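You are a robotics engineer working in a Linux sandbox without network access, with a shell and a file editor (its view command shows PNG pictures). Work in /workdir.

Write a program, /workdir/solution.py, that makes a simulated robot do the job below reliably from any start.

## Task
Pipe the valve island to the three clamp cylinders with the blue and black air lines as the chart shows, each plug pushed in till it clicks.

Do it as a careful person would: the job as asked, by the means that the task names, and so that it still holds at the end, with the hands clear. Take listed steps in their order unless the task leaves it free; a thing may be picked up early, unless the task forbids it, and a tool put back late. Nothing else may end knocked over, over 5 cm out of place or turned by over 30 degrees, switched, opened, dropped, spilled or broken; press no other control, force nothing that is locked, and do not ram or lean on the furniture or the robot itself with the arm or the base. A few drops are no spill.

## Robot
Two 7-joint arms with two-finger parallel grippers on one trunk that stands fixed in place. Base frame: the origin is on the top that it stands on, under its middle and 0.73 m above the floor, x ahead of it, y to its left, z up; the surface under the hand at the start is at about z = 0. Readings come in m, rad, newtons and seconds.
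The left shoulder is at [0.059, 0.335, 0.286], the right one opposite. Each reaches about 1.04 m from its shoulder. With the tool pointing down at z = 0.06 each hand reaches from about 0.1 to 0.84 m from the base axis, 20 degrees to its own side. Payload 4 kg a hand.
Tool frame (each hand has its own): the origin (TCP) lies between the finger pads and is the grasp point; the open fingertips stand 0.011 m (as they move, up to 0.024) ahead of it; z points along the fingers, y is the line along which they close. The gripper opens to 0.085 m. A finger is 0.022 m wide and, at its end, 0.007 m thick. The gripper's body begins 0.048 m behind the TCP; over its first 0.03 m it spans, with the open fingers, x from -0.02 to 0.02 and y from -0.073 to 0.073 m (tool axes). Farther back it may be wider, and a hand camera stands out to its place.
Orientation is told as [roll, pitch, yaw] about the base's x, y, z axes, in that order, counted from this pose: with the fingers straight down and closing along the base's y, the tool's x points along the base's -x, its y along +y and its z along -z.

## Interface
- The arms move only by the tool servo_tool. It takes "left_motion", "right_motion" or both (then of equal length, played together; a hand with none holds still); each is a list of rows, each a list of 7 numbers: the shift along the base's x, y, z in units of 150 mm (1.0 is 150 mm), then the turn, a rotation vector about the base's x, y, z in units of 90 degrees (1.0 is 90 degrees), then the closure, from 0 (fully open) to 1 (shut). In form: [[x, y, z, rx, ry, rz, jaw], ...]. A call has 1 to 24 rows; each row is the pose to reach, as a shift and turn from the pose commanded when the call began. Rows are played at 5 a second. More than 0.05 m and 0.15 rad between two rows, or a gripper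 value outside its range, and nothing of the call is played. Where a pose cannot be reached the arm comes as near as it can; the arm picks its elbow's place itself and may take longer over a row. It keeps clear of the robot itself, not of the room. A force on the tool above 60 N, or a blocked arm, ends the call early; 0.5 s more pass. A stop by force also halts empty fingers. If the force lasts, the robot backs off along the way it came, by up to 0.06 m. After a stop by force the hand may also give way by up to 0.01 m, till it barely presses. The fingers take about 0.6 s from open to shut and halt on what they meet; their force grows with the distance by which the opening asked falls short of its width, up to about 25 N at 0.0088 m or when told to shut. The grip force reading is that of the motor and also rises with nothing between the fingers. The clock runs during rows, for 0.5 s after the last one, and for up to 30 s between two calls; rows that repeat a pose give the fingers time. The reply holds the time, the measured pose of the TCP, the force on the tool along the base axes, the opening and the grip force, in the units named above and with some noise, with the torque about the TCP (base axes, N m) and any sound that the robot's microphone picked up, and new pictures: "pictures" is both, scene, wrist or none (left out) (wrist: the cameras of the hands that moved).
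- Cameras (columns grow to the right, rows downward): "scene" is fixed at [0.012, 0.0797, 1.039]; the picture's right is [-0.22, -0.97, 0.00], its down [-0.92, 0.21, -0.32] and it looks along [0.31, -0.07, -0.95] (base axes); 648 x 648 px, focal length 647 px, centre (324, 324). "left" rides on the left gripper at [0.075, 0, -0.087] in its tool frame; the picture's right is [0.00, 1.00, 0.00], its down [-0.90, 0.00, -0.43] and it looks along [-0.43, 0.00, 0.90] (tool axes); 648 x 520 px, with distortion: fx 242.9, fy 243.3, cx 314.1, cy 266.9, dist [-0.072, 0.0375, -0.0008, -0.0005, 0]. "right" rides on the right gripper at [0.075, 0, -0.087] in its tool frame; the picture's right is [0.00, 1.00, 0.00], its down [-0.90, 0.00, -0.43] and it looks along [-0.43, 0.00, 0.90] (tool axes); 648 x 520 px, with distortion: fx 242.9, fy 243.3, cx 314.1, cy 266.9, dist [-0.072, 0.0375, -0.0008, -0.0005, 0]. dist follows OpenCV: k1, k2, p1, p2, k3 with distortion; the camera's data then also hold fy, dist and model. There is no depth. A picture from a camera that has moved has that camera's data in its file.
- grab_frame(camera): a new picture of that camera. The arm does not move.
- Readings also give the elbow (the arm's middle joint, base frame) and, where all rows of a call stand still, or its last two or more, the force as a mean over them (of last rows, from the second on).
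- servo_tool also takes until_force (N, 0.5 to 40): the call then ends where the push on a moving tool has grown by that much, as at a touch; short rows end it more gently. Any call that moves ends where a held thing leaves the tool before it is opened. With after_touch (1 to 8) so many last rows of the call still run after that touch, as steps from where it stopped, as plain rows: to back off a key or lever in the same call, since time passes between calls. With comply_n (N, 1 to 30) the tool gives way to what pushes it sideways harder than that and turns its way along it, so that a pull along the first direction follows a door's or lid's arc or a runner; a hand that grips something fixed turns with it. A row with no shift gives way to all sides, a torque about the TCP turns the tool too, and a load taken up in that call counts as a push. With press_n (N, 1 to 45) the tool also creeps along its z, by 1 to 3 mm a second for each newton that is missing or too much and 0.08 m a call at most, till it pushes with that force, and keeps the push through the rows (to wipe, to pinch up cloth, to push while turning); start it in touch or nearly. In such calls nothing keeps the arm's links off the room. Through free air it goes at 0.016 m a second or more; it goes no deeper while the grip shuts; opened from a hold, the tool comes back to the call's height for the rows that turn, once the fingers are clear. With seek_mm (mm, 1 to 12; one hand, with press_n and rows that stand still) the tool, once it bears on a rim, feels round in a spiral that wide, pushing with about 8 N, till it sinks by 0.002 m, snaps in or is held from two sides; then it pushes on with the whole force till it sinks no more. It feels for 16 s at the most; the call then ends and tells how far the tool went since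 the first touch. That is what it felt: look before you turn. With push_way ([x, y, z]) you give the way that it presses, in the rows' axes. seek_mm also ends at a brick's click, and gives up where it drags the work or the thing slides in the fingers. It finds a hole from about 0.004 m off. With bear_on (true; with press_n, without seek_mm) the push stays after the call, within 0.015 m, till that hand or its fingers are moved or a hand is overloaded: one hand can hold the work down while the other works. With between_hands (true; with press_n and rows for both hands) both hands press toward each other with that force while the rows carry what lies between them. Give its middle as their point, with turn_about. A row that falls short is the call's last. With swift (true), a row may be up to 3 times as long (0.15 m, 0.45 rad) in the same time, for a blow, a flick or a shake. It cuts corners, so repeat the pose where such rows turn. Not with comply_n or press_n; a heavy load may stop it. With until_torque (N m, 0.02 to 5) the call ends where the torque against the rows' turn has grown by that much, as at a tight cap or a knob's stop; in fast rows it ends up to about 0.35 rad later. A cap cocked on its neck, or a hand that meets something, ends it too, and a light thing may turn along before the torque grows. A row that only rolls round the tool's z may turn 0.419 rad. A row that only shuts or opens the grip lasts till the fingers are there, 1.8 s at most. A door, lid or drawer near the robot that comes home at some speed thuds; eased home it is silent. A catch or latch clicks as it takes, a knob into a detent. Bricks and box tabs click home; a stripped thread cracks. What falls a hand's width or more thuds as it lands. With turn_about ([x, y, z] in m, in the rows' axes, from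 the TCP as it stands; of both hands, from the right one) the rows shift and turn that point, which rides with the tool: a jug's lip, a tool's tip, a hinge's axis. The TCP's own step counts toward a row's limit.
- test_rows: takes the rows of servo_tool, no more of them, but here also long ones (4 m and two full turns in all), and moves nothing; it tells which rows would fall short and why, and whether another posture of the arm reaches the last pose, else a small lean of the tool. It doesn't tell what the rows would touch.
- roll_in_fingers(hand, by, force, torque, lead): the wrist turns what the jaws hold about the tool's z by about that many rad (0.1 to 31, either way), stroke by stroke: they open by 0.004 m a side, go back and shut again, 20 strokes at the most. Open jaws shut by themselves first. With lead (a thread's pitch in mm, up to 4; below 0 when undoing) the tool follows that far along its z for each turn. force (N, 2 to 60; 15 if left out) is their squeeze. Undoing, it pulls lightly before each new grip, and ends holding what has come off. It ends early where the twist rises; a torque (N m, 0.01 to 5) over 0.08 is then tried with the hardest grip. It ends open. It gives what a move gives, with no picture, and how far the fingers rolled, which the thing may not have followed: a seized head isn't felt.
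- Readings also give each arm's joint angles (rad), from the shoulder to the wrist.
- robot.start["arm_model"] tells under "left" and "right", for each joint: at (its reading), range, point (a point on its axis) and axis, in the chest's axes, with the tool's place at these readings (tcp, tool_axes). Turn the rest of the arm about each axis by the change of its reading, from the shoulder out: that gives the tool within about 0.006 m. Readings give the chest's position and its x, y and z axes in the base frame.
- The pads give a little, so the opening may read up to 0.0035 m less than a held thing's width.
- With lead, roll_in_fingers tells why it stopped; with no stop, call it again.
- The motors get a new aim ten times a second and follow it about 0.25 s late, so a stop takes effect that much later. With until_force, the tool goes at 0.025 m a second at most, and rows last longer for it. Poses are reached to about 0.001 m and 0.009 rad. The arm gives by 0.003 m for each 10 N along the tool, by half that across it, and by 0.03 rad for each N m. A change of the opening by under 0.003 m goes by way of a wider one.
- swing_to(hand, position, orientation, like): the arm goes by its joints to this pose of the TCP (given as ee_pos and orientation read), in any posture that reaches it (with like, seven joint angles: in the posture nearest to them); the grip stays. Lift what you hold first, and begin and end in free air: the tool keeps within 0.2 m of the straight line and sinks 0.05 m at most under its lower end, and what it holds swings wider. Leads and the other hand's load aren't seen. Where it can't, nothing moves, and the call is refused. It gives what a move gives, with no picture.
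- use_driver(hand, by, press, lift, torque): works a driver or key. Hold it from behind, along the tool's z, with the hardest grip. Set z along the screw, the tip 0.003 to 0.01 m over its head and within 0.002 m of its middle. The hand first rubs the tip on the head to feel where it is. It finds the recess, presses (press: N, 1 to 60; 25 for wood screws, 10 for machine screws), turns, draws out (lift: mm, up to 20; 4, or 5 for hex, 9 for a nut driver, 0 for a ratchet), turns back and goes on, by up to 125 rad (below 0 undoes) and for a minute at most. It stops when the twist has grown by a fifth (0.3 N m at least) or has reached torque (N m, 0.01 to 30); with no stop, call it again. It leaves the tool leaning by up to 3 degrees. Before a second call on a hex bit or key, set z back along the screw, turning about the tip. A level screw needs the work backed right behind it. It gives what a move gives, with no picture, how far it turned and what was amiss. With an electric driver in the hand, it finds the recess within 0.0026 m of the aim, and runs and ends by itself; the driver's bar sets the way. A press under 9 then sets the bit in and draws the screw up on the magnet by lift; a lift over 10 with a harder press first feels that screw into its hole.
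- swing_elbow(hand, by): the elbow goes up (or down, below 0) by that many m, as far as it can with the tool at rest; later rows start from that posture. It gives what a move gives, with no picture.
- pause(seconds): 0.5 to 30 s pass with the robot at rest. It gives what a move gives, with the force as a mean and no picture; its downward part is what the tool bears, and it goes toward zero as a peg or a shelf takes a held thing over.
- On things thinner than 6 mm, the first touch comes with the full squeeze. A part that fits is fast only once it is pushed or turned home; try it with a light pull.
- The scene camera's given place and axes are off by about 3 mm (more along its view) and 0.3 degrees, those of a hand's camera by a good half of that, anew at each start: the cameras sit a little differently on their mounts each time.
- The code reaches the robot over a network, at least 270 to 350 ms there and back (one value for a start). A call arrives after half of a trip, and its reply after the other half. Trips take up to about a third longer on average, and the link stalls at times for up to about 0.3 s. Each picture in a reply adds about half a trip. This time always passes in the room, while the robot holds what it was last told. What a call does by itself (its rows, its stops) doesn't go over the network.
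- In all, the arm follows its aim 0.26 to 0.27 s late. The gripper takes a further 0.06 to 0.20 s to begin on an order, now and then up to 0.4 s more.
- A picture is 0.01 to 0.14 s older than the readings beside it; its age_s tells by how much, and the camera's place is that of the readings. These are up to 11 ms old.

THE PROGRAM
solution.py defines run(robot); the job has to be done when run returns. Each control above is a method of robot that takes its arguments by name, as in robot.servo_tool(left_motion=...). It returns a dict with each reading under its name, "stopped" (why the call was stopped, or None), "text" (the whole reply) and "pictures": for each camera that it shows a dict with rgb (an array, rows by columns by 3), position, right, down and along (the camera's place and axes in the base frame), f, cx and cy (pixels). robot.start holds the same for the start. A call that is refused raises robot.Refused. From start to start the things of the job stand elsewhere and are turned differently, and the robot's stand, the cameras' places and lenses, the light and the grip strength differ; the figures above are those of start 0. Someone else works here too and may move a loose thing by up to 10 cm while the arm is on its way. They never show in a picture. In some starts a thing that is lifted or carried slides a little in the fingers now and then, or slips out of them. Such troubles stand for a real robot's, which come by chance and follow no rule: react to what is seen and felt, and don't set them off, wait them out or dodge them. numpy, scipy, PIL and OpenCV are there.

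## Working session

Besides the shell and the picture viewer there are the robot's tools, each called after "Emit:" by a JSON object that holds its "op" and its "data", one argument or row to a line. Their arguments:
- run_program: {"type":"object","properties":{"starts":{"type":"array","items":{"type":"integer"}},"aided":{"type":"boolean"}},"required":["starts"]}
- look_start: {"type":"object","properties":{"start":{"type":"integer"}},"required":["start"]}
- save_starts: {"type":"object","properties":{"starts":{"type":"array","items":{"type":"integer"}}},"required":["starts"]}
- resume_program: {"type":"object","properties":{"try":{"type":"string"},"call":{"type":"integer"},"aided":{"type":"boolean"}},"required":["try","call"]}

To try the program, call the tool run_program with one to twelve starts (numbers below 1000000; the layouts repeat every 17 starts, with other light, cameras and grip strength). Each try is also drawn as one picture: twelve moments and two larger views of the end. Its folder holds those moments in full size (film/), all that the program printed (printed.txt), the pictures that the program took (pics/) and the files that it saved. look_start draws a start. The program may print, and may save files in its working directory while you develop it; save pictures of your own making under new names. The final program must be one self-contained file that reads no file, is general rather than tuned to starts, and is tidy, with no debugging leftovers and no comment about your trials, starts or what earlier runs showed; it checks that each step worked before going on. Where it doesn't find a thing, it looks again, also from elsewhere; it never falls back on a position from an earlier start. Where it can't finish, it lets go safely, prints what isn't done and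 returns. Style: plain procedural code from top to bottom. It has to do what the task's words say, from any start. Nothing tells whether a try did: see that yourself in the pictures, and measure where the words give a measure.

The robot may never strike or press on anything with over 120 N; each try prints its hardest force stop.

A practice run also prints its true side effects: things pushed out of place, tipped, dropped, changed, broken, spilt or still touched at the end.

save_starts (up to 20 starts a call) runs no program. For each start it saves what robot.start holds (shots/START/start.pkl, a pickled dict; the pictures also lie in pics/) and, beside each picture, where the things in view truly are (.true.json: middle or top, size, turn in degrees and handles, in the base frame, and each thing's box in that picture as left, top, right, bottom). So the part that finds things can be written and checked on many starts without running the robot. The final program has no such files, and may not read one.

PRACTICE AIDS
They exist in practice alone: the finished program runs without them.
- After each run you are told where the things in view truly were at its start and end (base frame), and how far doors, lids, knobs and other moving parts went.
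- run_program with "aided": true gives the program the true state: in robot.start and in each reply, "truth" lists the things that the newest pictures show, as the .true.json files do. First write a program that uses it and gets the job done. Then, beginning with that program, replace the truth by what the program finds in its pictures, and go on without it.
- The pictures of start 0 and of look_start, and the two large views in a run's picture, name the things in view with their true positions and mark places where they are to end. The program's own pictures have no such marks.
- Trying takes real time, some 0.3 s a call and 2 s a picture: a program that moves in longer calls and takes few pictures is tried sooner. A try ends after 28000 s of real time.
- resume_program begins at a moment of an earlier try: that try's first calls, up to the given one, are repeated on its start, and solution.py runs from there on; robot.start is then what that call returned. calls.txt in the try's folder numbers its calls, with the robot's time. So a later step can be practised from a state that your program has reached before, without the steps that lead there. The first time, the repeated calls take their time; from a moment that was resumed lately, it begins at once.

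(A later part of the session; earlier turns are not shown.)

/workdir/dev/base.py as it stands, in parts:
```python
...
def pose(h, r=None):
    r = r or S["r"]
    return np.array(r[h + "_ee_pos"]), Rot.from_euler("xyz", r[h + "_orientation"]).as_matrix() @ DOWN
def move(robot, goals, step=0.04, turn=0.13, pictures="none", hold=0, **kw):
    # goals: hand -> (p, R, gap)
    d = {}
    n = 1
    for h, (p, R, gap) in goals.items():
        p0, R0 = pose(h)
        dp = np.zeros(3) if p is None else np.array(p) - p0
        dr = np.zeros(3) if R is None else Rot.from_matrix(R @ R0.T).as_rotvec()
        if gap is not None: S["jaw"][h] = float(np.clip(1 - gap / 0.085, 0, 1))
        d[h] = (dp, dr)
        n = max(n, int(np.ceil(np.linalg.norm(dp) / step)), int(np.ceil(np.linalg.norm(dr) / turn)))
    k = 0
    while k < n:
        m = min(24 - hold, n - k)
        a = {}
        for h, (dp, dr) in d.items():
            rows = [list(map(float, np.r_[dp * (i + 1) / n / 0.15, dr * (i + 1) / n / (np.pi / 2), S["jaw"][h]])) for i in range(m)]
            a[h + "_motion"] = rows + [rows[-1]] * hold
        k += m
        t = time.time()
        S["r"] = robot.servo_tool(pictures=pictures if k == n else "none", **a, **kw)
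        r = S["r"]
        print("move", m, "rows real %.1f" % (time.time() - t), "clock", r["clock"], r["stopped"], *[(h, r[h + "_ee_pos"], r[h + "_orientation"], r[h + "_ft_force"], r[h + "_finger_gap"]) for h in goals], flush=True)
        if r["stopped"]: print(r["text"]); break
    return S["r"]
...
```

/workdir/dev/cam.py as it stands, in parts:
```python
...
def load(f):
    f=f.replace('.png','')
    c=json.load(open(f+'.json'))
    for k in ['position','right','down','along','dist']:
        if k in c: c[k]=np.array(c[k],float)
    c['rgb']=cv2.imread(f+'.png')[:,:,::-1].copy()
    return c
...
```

```bash
cd /workdir; cat > dev/p1_core.py <<'EOF'
import cv2
import numpy as np
from scipy.spatial.transform import Rotation

HANDS = ("left", "right")
SIDE = {"left": 1.0, "right": -1.0}
DOWN = np.diag([-1.0, 1.0, -1.0])
UP = np.array([0.0, 0.0, 1.0])
OPEN = 0.085
CAMERA_MOUNT = np.array([0.075, 0.0, -0.0875])

# A plug: hex body, a stem in front and a ferrule behind. Its place is the middle of the body.
BODY_HALF, BODY_RADIUS, BODY_FLAT = 0.0125, 0.008, 0.007
STEM_END, FERRULE_END = 0.0255, 0.0195
TUBE_RADIUS, LINE_LENGTH = 0.002, 0.495

# The unit, measured from the mouths of its sockets (x) and the middle of cylinder B (y).
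SOCKET_Z, CAP_Z = 0.042, 0.099
SOCKET_Y = {str(n + 1): 0.376 - 0.037 * n for n in range(6)}
SOCKET_Y.update({f"{name} {port}": y + dy for name, y in zip("ABC", (0.087, 0.0, -0.087))
                 for port, dy in (("OUT", 0.0185), ("IN", -0.0185))})
UNIT_ENDS = (-0.137, 0.426)

RANDOM = np.random.default_rng(0)


# ---------------------------------------------------------------- geometry

def heading(yaw):
    return np.stack([np.cos(yaw), np.sin(yaw)], axis=-1)


def wrap(angle):
    return (angle + np.pi) % (2 * np.pi) - np.pi


def tool_axes(yaw=0.0, tilt=0.0):
    """Fingers down, the camera on the side opposite to yaw; tilt leans the wrist to the camera's side."""
    return Rotation.from_euler("yz", [-tilt, yaw]).as_matrix() @ DOWN


def refine(score, start, spread, rounds=9):
    """Maximises score, which rates many parameter rows at once, with a shrinking cloud of samples."""
    best, spread = np.array(start, float), np.array(spread, float)
    for _ in range(rounds):
        cloud = best + spread * RANDOM.uniform(-1, 1, (240, len(best)))
        cloud[0] = best
        best = cloud[np.argsort(score(cloud))[-4:]].mean(axis=0)
        spread = spread * 0.62
    return best, float(score(best[None])[0])


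def project(view, points):
    local = (np.asarray(points) - view["position"]) @ view["axes"].T
    depth = np.maximum(local[..., 2], 1e-3)
    x, y = local[..., 0] / depth, local[..., 1] / depth
    k1, k2, p1, p2, k3 = view["dist"]
    r2 = x * x + y * y
    gain = 1 + r2 * (k1 + r2 * (k2 + r2 * k3))
    u = x * gain + 2 * p1 * x * y + p2 * (r2 + 2 * x * x)
    v = y * gain + p1 * (r2 + 2 * y * y) + 2 * p2 * x * y
    return np.stack([view["cx"] + view["f"] * u, view["cy"] + view["fy"] * v], axis=-1)


def sample(image, pixels):
    """Bilinear samples of image at an array (n, m, 2) of (column, row)."""
    return cv2.remap(image, pixels.astype(np.float32), None, cv2.INTER_LINEAR, borderMode=cv2.BORDER_REPLICATE)


def make_view(reply, hand, mount):
    picture = reply["pictures"][hand]
    tcp = np.array(reply[hand + "_ee_pos"])
    turn = Rotation.from_euler("xyz", reply[hand + "_orientation"]).as_matrix() @ DOWN
    return {"rgb": picture["rgb"].astype(np.float32), "tcp": tcp, "turn": turn, "position": tcp + turn @ mount,
            "axes": np.array([picture["right"], picture["down"], picture["along"]]),
            "f": picture["f"], "fy": picture.get("fy", picture["f"]), "cx": picture["cx"], "cy": picture["cy"],
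            "dist": picture.get("dist", np.zeros(5)), "gap": reply[hand + "_finger_gap"]}


def finger_reach(gap):
    """How far the fingertips stand ahead of the TCP at this opening."""
    return np.sqrt(0.0571 ** 2 - (gap / 2 - 0.0049) ** 2) - 0.0326


def in_sight(view, pixels):
    """Which pixels lie inside the picture and beside the gripper."""
    half, tip = view["gap"] / 2, finger_reach(view["gap"])
    marks = np.array([[0.012, half, tip], [-0.011, half - 0.002, tip], [-0.011, half, tip - 0.035], [0, 0, tip]])
    near, far, root, middle = project(view, view["tcp"] + marks @ view["turn"].T)
    column, row = pixels[..., 0], pixels[..., 1]
    between = (np.abs(column - middle[0]) < far[0] - middle[0]) & (row < root[1])
    return (column > 1) & (column < view["rgb"].shape[1] - 2) & (row > 1) & ((row < near[1] - 2) | between)


def edge_points(edges, count=8, offset=0.0005):
    """Points just inside and just outside straight edges, each given as (from, to, outward)."""
    start, end, outward = np.array(edges, float).transpose(1, 0, 2)[:, :, None]
    on = start + (end - start) * np.linspace(0, 1, count)[:, None]
    return (on - offset * outward).reshape(-1, 3), (on + offset * outward).reshape(-1, 3)


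def fit_mount(views):
    """The camera's place on the hand, from the outline of the open fingertips in some of its pictures."""
    view = views[-1]
    bright = np.log(cv2.GaussianBlur(np.max([v["rgb"].mean(axis=2) for v in views], axis=0), (0, 0), 0.8) + 20)
    half, edges = view["gap"] / 2, []
    for s in (-1, 1):
        edges += [([0.0085, s * (half + 0.001), 0.011], [0.0085, s * (half + 0.006), 0.011], [0.6, 0, 0.8]),
                  ([0.0085, s * (half + 0.001), 0.011], [0.0085, s * (half + 0.006), 0.011], [0.6, 0, 0.8]),
                  ([0.006, s * half, 0.011], [-0.006, s * half, 0.011], [0, -s, 0]),
                  ([-0.0107, s * half, 0.005], [-0.0107, s * half, -0.018], [0, -s, 0])]
    inside, outside = edge_points(edges)

    def score(mounts):
        seen = [sample(bright, project(view, view["position"] + (points - mounts[:, None]) @ view["turn"].T))
                for points in (inside, outside)]
        return np.tanh(3 * (seen[1] - seen[0])).mean(axis=1) + 2 * (seen[1] - seen[0]).mean(axis=1)

    tries = [refine(score, CAMERA_MOUNT, [0.005, 0.005, 0.006], 11) for _ in range(4)]
    return max(tries, key=lambda t: t[1])[0]
EOF
cat > dev/p2_table.py <<'EOF'


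# ---------------------------------------------------------------- the table from above

def top_view(views, xs, ys, height):
    """The views redrawn on a level plane at 1 mm a cell: rows run along x, columns along y."""
    x, y = np.meshgrid(np.arange(xs[0], xs[1], 0.001), np.arange(ys[0], ys[1], 0.001), indexing="ij")
    points = np.stack([x, y, np.full_like(x, height)], axis=-1)
    layers = []
    for view in views:
        pixels = project(view, points)
        distance = np.where(in_sight(view, pixels), np.linalg.norm(points - view["position"], axis=-1), np.inf)
        layers.append((sample(view["rgb"], pixels), distance))
    nearest = np.min([distance for _, distance in layers], axis=0)
    return x, y, [(rgb, np.isfinite(distance), np.isfinite(distance) & (distance <= nearest)) for rgb, distance in layers]


def off_table(cell, x, y):
    """Where the unit, the wall, the arms' feet and the post stand."""
    across = y - cell["unit"][1]
    taken = (x > cell["unit"][0] + 0.001) & (across > UNIT_ENDS[0] - 0.03) & (across < UNIT_ENDS[1] + 0.01)
    feet = np.hypot(x - 0.06, np.abs(y) - 0.33) < 0.052
    return taken | feet | (y > cell["wall"] - 0.012) | ((x < 0.105) & (np.abs(y) < 0.06))


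def map_table(cell, views, xs, ys, height=BODY_FLAT):
    """Maps of how dark and how blue each cell is, against the table around it."""
    x, y, layers = top_view(views, xs, ys, height)
    table = {"origin": np.array([xs[0], ys[0]]), "seen": np.zeros(x.shape, bool)}
    ratio = np.ones(x.shape + (3,), np.float32)
    for rgb, seen, nearest in layers:
        seen &= ~off_table(cell, x, y)
        if not seen.any():
            continue
        filled = cv2.blur(rgb * seen[..., None], (91, 91)) / (cv2.blur(seen.astype(np.float32), (91, 91))[..., None] + 1e-4)
        rgb = np.where(seen[..., None], rgb, filled).clip(0, 255)
        closed = cv2.morphologyEx(cv2.GaussianBlur(rgb, (0, 0), 1.5), cv2.MORPH_CLOSE, np.ones((21, 21), np.uint8))
        ground = np.maximum(cv2.blur(closed, (7, 7)), cv2.medianBlur(rgb.astype(np.uint8), 51))
        ratio[nearest & seen] = (rgb / (ground + 1))[nearest & seen]
        table["seen"] |= seen
    table["dark"] = (1 - ratio[..., 0]).clip(0, 1)
    table["tint"] = (ratio[..., 2] - ratio[..., 0]).clip(0, 1)
    table["blue"] = np.minimum(table["dark"], 1.5 * table["tint"])
    table["black"] = (table["dark"] - 1.5 * table["tint"]).clip(0, 1)
    return table


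def read_map(table, layer, points):
    """Values of a map at an array (n, m, 2) of places (x, y)."""
    return sample(table[layer], ((points - table["origin"]) / 0.001)[..., ::-1])


def patch(along, across):
    """A grid of (along, across) offsets in mm, mirrored about the axis, in m."""
    return np.array([(a, s * c) for a in along for c in across for s in (-1, 1)]) / 1000


def around(poses, offsets):
    """The offsets set out from each pose (x, y, yaw)."""
    ahead, left = heading(poses[:, 2:3]), heading(poses[:, 2:3] + np.pi / 2)
    return poses[:, None, :2] + ahead * offsets[:, :1] + left * offsets[:, 1:]


def fit_plug(table, colour, place):
    """The pose of a plug's body near place, and how like a plug it is."""
    inside = np.vstack([patch(range(-10, 11, 4), (1, 4)), patch(range(-10, 11, 2), (6.5,)), patch((-11.5, 11.5), (1, 3))])
    outside = np.vstack([patch(range(-10, 11, 2), (10,)), patch((-17, 17), (6, 8))])

    def score(poses):
        body = np.minimum(read_map(table, colour, around(poses, inside)), 0.55)
        rim = np.minimum(read_map(table, colour, around(poses, outside)), 0.55)
        return body.mean(axis=1) - 0.8 * rim.mean(axis=1)

    yaws = np.arange(0, np.pi, np.pi / 18)
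    first = np.column_stack([np.tile(place, (len(yaws), 1)), yaws])
    return refine(score, first[np.argmax(score(first))], [0.005, 0.005, 0.5])


def tail_strength(table, colour, pose):
    """How plainly a tube leaves the body at the back of this pose."""
    bends, shifts = np.meshgrid(np.linspace(-14, 14, 15), np.linspace(-0.002, 0.002, 3))
    back = np.arange(0.022, 0.05, 0.002)
    sideways = shifts.reshape(-1, 1) + bends.reshape(-1, 1) * (back - 0.012) ** 2
    offsets = np.stack([-np.broadcast_to(back, sideways.shape), sideways], axis=-1).reshape(-1, 2)
    values = read_map(table, colour + " tube", around(pose[None], offsets)).reshape(sideways.shape)
    return float((values.mean(axis=1) - 0.006 * np.abs(bends.ravel())).max())


def find_plugs(table):
    """The plugs that lie on the table, each with its colour, place and the yaw that its stem points to."""
    plugs = []
    for colour in ("blue", "black"):
        wide = cv2.morphologyEx(table["dark"], cv2.MORPH_OPEN, cv2.getStructuringElement(cv2.MORPH_ELLIPSE, (15, 15)))
        table[colour + " tube"] = (np.minimum(table[colour], table["dark"] - 0.7 * wide) / 0.35).clip(0, 1)
        core = cv2.erode(cv2.blur(table[colour], (3, 3)), cv2.getStructuringElement(cv2.MORPH_ELLIPSE, (9, 9)))
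        core = cv2.GaussianBlur(core, (0, 0), 3)
        for _ in range(14):
            cell = np.unravel_index(np.argmax(core), core.shape)
            if core[cell] < 0.16:
                break
            cv2.circle(core, (int(cell[1]), int(cell[0])), 12, 0, -1)
            pose, fit = fit_plug(table, colour, table["origin"] + np.array(cell) * 0.001)
            ends = [pose, pose + [0, 0, np.pi]]
            tails = [tail_strength(table, colour, end) for end in ends]
            pose = ends[int(np.argmax(tails))]
            plugs.append({"colour": colour, "place": pose[:2], "yaw": wrap(pose[2]), "fit": fit,
                          "tail": max(tails), "lead": abs(tails[0] - tails[1])})
    kept = []
    for plug in sorted(plugs, key=lambda p: -p["fit"]):
        if plug["fit"] > 0.2 and all(np.linalg.norm(plug["place"] - p["place"]) > 0.0135 for p in kept):
            kept.append(plug)
    return kept
EOF
cat > dev/ev1.py <<'EOF'
import pickle,time,sys,json
exec(open('dev/p1_core.py').read()+open('dev/p2_table.py').read())
U={0:(.478,-.171),1:(.475,-.174),2:(.477,-.223),3:(.4765,-.126),4:(.4785,-.074),5:(.4745,-.174),6:(.4275,-.127),7:(.4235,-.172),8:(.4255,-.223)}
def draw(table,plugs,sc=1):
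    im=np.dstack([255-255*table['black'],255-255*table['dark'],255-255*table['dark']]).clip(0,255).astype(np.uint8); im[~table['seen']]=(200,230,230)
    im=cv2.resize(im,None,fx=sc,fy=sc)
    for p in plugs:
        f=lambda q: tuple((((q-table['origin'])/0.001+.5)*sc)[::-1].astype(int))
        cv2.arrowedLine(im,f(p['place']),f(p['place']+0.035*heading(p['yaw'])),(0,0,255),1)
    return im[::-1,::-1]
outs=[];E=[]
for i in range(9):
    log=pickle.load(open(f'runs/006_start{i}/log.pkl','rb')); st=pickle.load(open(f'shots/{i}/start.pkl','rb'))
    T={}
    for _,r in log:
        for t in r['truth']:
            if 'plug' in t['name']: T[tuple(t['centre'])]=t
    def err(p):
        t=min(T.values(),key=lambda t:np.linalg.norm(t['centre'][:2]-p['place'])); yaw=np.radians(t['yaw']+90); d=p['place']-t['centre'][:2]
        return np.array([d@heading(yaw)*1000,d@heading(yaw+np.pi/2)*1000,np.degrees(wrap(p['yaw']-yaw))]),t
    mount={h:fit_mount([make_view(r,h,CAMERA_MOUNT) for r in [st,log[2][1],log[0][1]]]) for h in HANDS}
    cell={'unit':U[i],'wall':U[i][1]+0.70}
    t0=time.time()
    table=map_table(cell,[make_view(log[0][1],h,mount[h]) for h in HANDS],(0.09,0.52),(U[i][1]-0.42,cell['wall']))
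    plugs=find_plugs(table)
    print(i,'mounts',[np.round((mount[h]-CAMERA_MOUNT)*1000,1).tolist() for h in HANDS],len(plugs),'t %.2f'%(time.time()-t0),'fit',np.round(sorted(p['fit'] for p in plugs)[:3],2),'tail',np.round(min(p['tail'] for p in plugs),2),'lead',np.round(sorted(p['lead'] for p in plugs)[:3],2))
    for p in plugs:
        e,t=err(p)
        if abs(e[0]+6)>5 or abs(e[1])>4 or abs(e[2])>8: print('    ',p['colour'],np.round(p['place'],3),round(np.degrees(p['yaw'])),np.round(e,1),round(p['fit'],2))
    outs.append(draw(table,plugs))
    for n,r in log[3:]:
        for h in r['pictures']:
            v=make_view(r,h,mount[h]); c=v['tcp']
            tb=map_table(cell,[v],(c[0]-.09,c[0]+.09),(c[1]-.09,c[1]+.09)); ps=find_plugs(tb)
            if not ps: print('   none'); continue
            p=min(ps,key=lambda p:np.linalg.norm(p['place']-c[:2])); e,t=err(p); E.append(np.r_[e,p['fit'],p['lead'],i,h=='left'])
E=np.array(E); np.set_printoptions(suppress=True,linewidth=150); print(np.round(np.median(E,0),2),np.round(E.std(0),2)); print(np.round(E[np.argsort(-abs(E[:,:2]-np.median(E,0)[:2]).max(1))[:6]],2))
H=min(o.shape[1] for o in outs)
cv2.imwrite('v/a.png',cv2.resize(np.vstack([np.hstack([o[:,:H] for o in outs[k:k+2]]) for k in (0,3,7)]),None,fx=.8,fy=.8,interpolation=cv2.INTER_AREA))
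EOF
python3 dev/ev1.py
```

```text
0 mounts [[0.1, -0.4, 1.4], [2.0, -1.3, -1.4]] 12 t 0.36 fit [0.34 0.36 0.37] tail 0.96 lead [0.83 0.84 0.84]
     blue [ 0.432 -0.332] -77 [97.9 37.7 -3.3] 0.47
     blue [0.368 0.173] 121 [-56.  -73.5  29.3] 0.41
1 mounts [[-1.8, 0.9, 1.5], [-1.3, 0.3, 2.3]] 13 t 0.34 fit [0.24 0.33 0.35] tail 0.84 lead [0.14 0.8  0.83]
     blue [ 0.423 -0.29 ] -85 [-61.3  55.9   4.4] 0.46
     blue [0.442 0.235] 90 [ 48.2 -70.2   0.9] 0.42
     blue [ 0.434 -0.125] 100 [-97.6   7.4 164.3] 0.24
2 mounts [[-0.2, -0.8, 3.7], [-0.9, -0.3, 1.6]] 12 t 0.32 fit [0.28 0.37 0.37] tail 0.93 lead [0.77 0.83 0.88]
     blue [ 0.361 -0.287] -86 [ 36.9 -85.    2.5] 0.44
     blue [0.345 0.241] 90 [-60.9 -63.2   2. ] 0.41
3 mounts [[-1.6, 1.7, 3.9], [2.4, 1.7, -2.9]] 13 t 0.30 fit [0.3  0.35 0.39] tail 0.94 lead [0.02 0.8  0.83]
     blue [0.427 0.278] 86 [-75.6  35.4  -2.6] 0.47
     blue [ 0.404 -0.248] -93 [ 3.1 71.6 -6.4] 0.46
     black [0.225 0.207] 95 [-46.2 -33.4  15.1] 0.3
4 mounts [[-1.9, 0.7, 2.8], [-1.0, 0.7, 3.0]] 12 t 0.35 fit [0.35 0.36 0.41] tail 0.94 lead [0.78 0.83 0.83]
     blue [ 0.41 -0.19] -90 [-69.3  14.3   9. ] 0.49
     blue [0.362 0.332] 87 [-27.5 -58.    1.6] 0.47
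5 mounts [[-0.7, -1.5, -2.7], [0.3, 1.4, -0.7]] 13 t 0.33 fit [0.29 0.33 0.34] tail 0.36 lead [0.12 0.83 0.86]
     blue [0.374 0.28 ] 99 [ 54.5 -57.2  17.1] 0.46
     blue [ 0.458 -0.241] -82 [ 22.1 132.9   5.2] 0.43
     black [ 0.468 -0.075] -91 [-182.9   40.9  157.9] 0.29
6 mounts [[0.3, -0.6, 0.6], [-0.7, 2.3, 3.7]] 12 t 0.33 fit [0.39 0.41 0.42] tail 0.95 lead [0.63 0.79 0.82]
     blue [ 0.368 -0.276] -84 [-31.  -37.    4.2] 0.45
     blue [0.316 0.249] 95 [18.1 74.3  2.5] 0.41
7 mounts [[-1.5, 1.5, 0.4], [-1.3, -0.5, -1.4]] 13 t 0.33 fit [0.25 0.31 0.34] tail 0.61 lead [0.02 0.12 0.18]
     blue [0.377 0.222] 104 [52.2 20.8 14.2] 0.41
     blue [ 0.308 -0.272] -71 [56.6 -4.1 29.2] 0.38
     blue [0.393 0.162] -65 [  -7.9    5.3 -155.3] 0.34
     blue [0.392 0.129] -85 [ -40.6    5.5 -175.2] 0.31
     blue [0.387 0.092] -106 [-77.5  10.6 163.7] 0.25
8 mounts [[1.9, -1.0, -0.3], [0.3, -0.2, -1.2]] 15 t 0.32 fit [0.27 0.31 0.31] tail 0.91 lead [0.02 0.26 0.3 ]
     blue [0.414 0.223] 90 [-90.7 -56.3  -5.1] 0.48
     blue [ 0.382 -0.305] -90 [ 72.5 -40.8  -9.1] 0.47
     black [0.203 0.004] 110 [-79.8 -56.7  52.7] 0.31
     blue [ 0.4   -0.164] -83 [-63.8  -1.3  -2.3] 0.31
     blue [ 0.388 -0.084] -66 [-144.6   -0.8   14.8] 0.27
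[-5.46  0.01  0.43  0.45  0.88  4.    0.5 ] [13.   12.64  5.22  0.07  0.15  2.56  0.5 ]
[[ 18.55  74.26   3.13   0.48   0.57   6.     1.  ]
 [ 57.    -4.87  29.31   0.54   0.96   7.     0.  ]
 [-40.54   6.68  -0.04   0.35   0.15   7.     1.  ]
 [-14.5    0.37   3.01   0.38   0.99   3.     1.  ]
 [ -3.52  -0.48   1.31   0.5    0.91   0.     0.  ]
 [ -3.82   0.34   0.48   0.54   0.97   4.     0.  ]]
```

View /workdir/v/a.png

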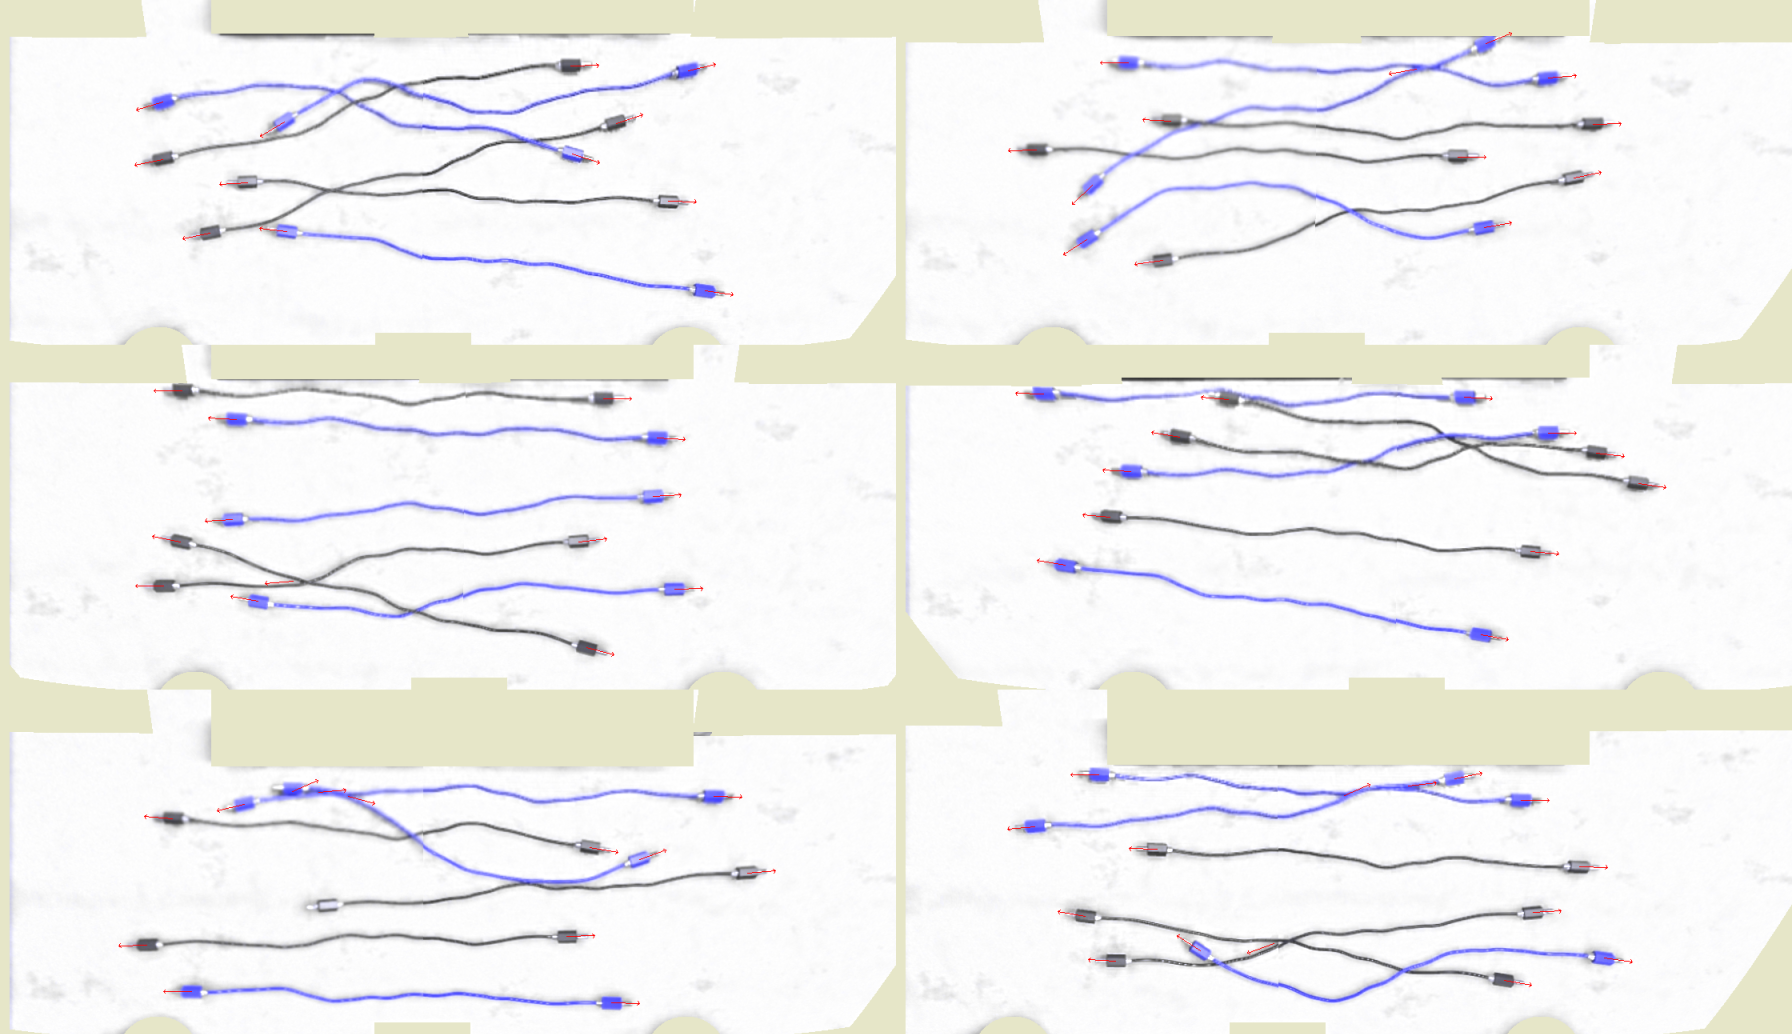

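```bash
cd /workdir; ls; ls dev runs; cat dev/p1_core.py
```

```text
dev
pics
runs
shots
solution.py
start0
v
dev:
base.py
cam.py
ev1.py
mont.py
p1_core.py
p2_table.py

runs:
002_start0
003_start0
004_start0
005_start0
006_start0
006_start1
006_start2
006_start3
006_start4
006_start5
006_start6
006_start7
006_start8
007_start0
import cv2
import numpy as np
from scipy.spatial.transform import Rotation

HANDS = ("left", "right")
SIDE = {"left": 1.0, "right": -1.0}
DOWN = np.diag([-1.0, 1.0, -1.0])
UP = np.array([0.0, 0.0, 1.0])
OPEN = 0.085
CAMERA_MOUNT = np.array([0.075, 0.0, -0.0875])

# A plug: hex body, a stem in front and a ferrule behind. Its place is the middle of the body.
BODY_HALF, BODY_RADIUS, BODY_FLAT = 0.0125, 0.008, 0.007
STEM_END, FERRULE_END = 0.0255, 0.0195
TUBE_RADIUS, LINE_LENGTH = 0.002, 0.495

# The unit, measured from the mouths of its sockets (x) and the middle of cylinder B (y).
SOCKET_Z, CAP_Z = 0.042, 0.099
SOCKET_Y = {str(n + 1): 0.376 - 0.037 * n for n in range(6)}
SOCKET_Y.update({f"{name} {port}": y + dy for name, y in zip("ABC", (0.087, 0.0, -0.087))
                 for port, dy in (("OUT", 0.0185), ("IN", -0.0185))})
UNIT_ENDS = (-0.137, 0.426)

RANDOM = np.random.default_rng(0)


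# ---------------------------------------------------------------- geometry

def heading(yaw):
    return np.stack([np.cos(yaw), np.sin(yaw)], axis=-1)


def wrap(angle):
    return (angle + np.pi) % (2 * np.pi) - np.pi


def tool_axes(yaw=0.0, tilt=0.0):
    """Fingers down, the camera on the side opposite to yaw; tilt leans the wrist to the camera's side."""
    return Rotation.from_euler("yz", [-tilt, yaw]).as_matrix() @ DOWN


def refine(score, start, spread, rounds=9):
    """Maximises score, which rates many parameter rows at once, with a shrinking cloud of samples."""
    best, spread = np.array(start, float), np.array(spread, float)
    for _ in range(rounds):
        cloud = best + spread * RANDOM.uniform(-1, 1, (240, len(best)))
        cloud[0] = best
        best = cloud[np.argsort(score(cloud))[-4:]].mean(axis=0)
        spread = spread * 0.62
    return best, float(score(best[None])[0])


def project(view, points):
    local = (np.asarray(points) - view["position"]) @ view["axes"].T
    depth = np.maximum(local[..., 2], 1e-3)
    x, y = local[..., 0] / depth, local[..., 1] / depth
    k1, k2, p1, p2, k3 = view["dist"]
    r2 = x * x + y * y
    gain = 1 + r2 * (k1 + r2 * (k2 + r2 * k3))
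    u = x * gain + 2 * p1 * x * y + p2 * (r2 + 2 * x * x)
    v = y * gain + p1 * (r2 + 2 * y * y) + 2 * p2 * x * y
    return np.stack([view["cx"] + view["f"] * u, view["cy"] + view["fy"] * v], axis=-1)


def sample(image, pixels):
    """Bilinear samples of image at an array (n, m, 2) of (column, row)."""
    return cv2.remap(image, pixels.astype(np.float32), None, cv2.INTER_LINEAR, borderMode=cv2.BORDER_REPLICATE)


def make_view(reply, hand, mount):
    picture = reply["pictures"][hand]
    tcp = np.array(reply[hand + "_ee_pos"])
    turn = Rotation.from_euler("xyz", reply[hand + "_orientation"]).as_matrix() @ DOWN
    return {"rgb": picture["rgb"].astype(np.float32), "tcp": tcp, "turn": turn, "position": tcp + turn @ mount,
            "axes": np.array([picture["right"], picture["down"], picture["along"]]),
            "f": picture["f"], "fy": picture.get("fy", picture["f"]), "cx": picture["cx"], "cy": picture["cy"],
            "dist": picture.get("dist", np.zeros(5)), "gap": reply[hand + "_finger_gap"]}


def finger_reach(gap):
    """How far the fingertips stand ahead of the TCP at this opening."""
    return np.sqrt(0.0571 ** 2 - (gap / 2 - 0.0049) ** 2) - 0.0326


def in_sight(view, pixels):
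    """Which pixels lie inside the picture and beside the gripper."""
    half, tip = view["gap"] / 2, finger_reach(view["gap"])
    marks = np.array([[0.012, half, tip], [-0.011, half - 0.002, tip], [-0.011, half, tip - 0.035], [0, 0, tip]])
    near, far, root, middle = project(view, view["tcp"] + marks @ view["turn"].T)
    column, row = pixels[..., 0], pixels[..., 1]
    between = (np.abs(column - middle[0]) < far[0] - middle[0]) & (row < root[1])
    return (column > 1) & (column < view["rgb"].shape[1] - 2) & (row > 1) & ((row < near[1] - 2) | between)


def edge_points(edges, count=8, offset=0.0005):
    """Points just inside and just outside straight edges, each given as (from, to, outward)."""
    start, end, outward = np.array(edges, float).transpose(1, 0, 2)[:, :, None]
    on = start + (end - start) * np.linspace(0, 1, count)[:, None]
    return (on - offset * outward).reshape(-1, 3), (on + offset * outward).reshape(-1, 3)


def fit_mount(views):
    """The camera's place on the hand, from the outline of the open fingertips in some of its pictures."""
    view = views[-1]
    bright = np.log(cv2.GaussianBlur(np.max([v["rgb"].mean(axis=2) for v in views], axis=0), (0, 0), 0.8) + 20)
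    half, edges = view["gap"] / 2, []
    for s in (-1, 1):
        edges += [([0.0085, s * (half + 0.001), 0.011], [0.0085, s * (half + 0.006), 0.011], [0.6, 0, 0.8]),
                  ([0.0085, s * (half + 0.001), 0.011], [0.0085, s * (half + 0.006), 0.011], [0.6, 0, 0.8]),
                  ([0.006, s * half, 0.011], [-0.006, s * half, 0.011], [0, -s, 0]),
                  ([-0.0107, s * half, 0.005], [-0.0107, s * half, -0.018], [0, -s, 0])]
    inside, outside = edge_points(edges)

    def score(mounts):
        seen = [sample(bright, project(view, view["position"] + (points - mounts[:, None]) @ view["turn"].T))
                for points in (inside, outside)]
        return np.tanh(3 * (seen[1] - seen[0])).mean(axis=1) + 2 * (seen[1] - seen[0]).mean(axis=1)

    tries = [refine(score, CAMERA_MOUNT, [0.005, 0.005, 0.006], 11) for _ in range(4)]
    return max(tries, key=lambda t: t[1])[0]
```

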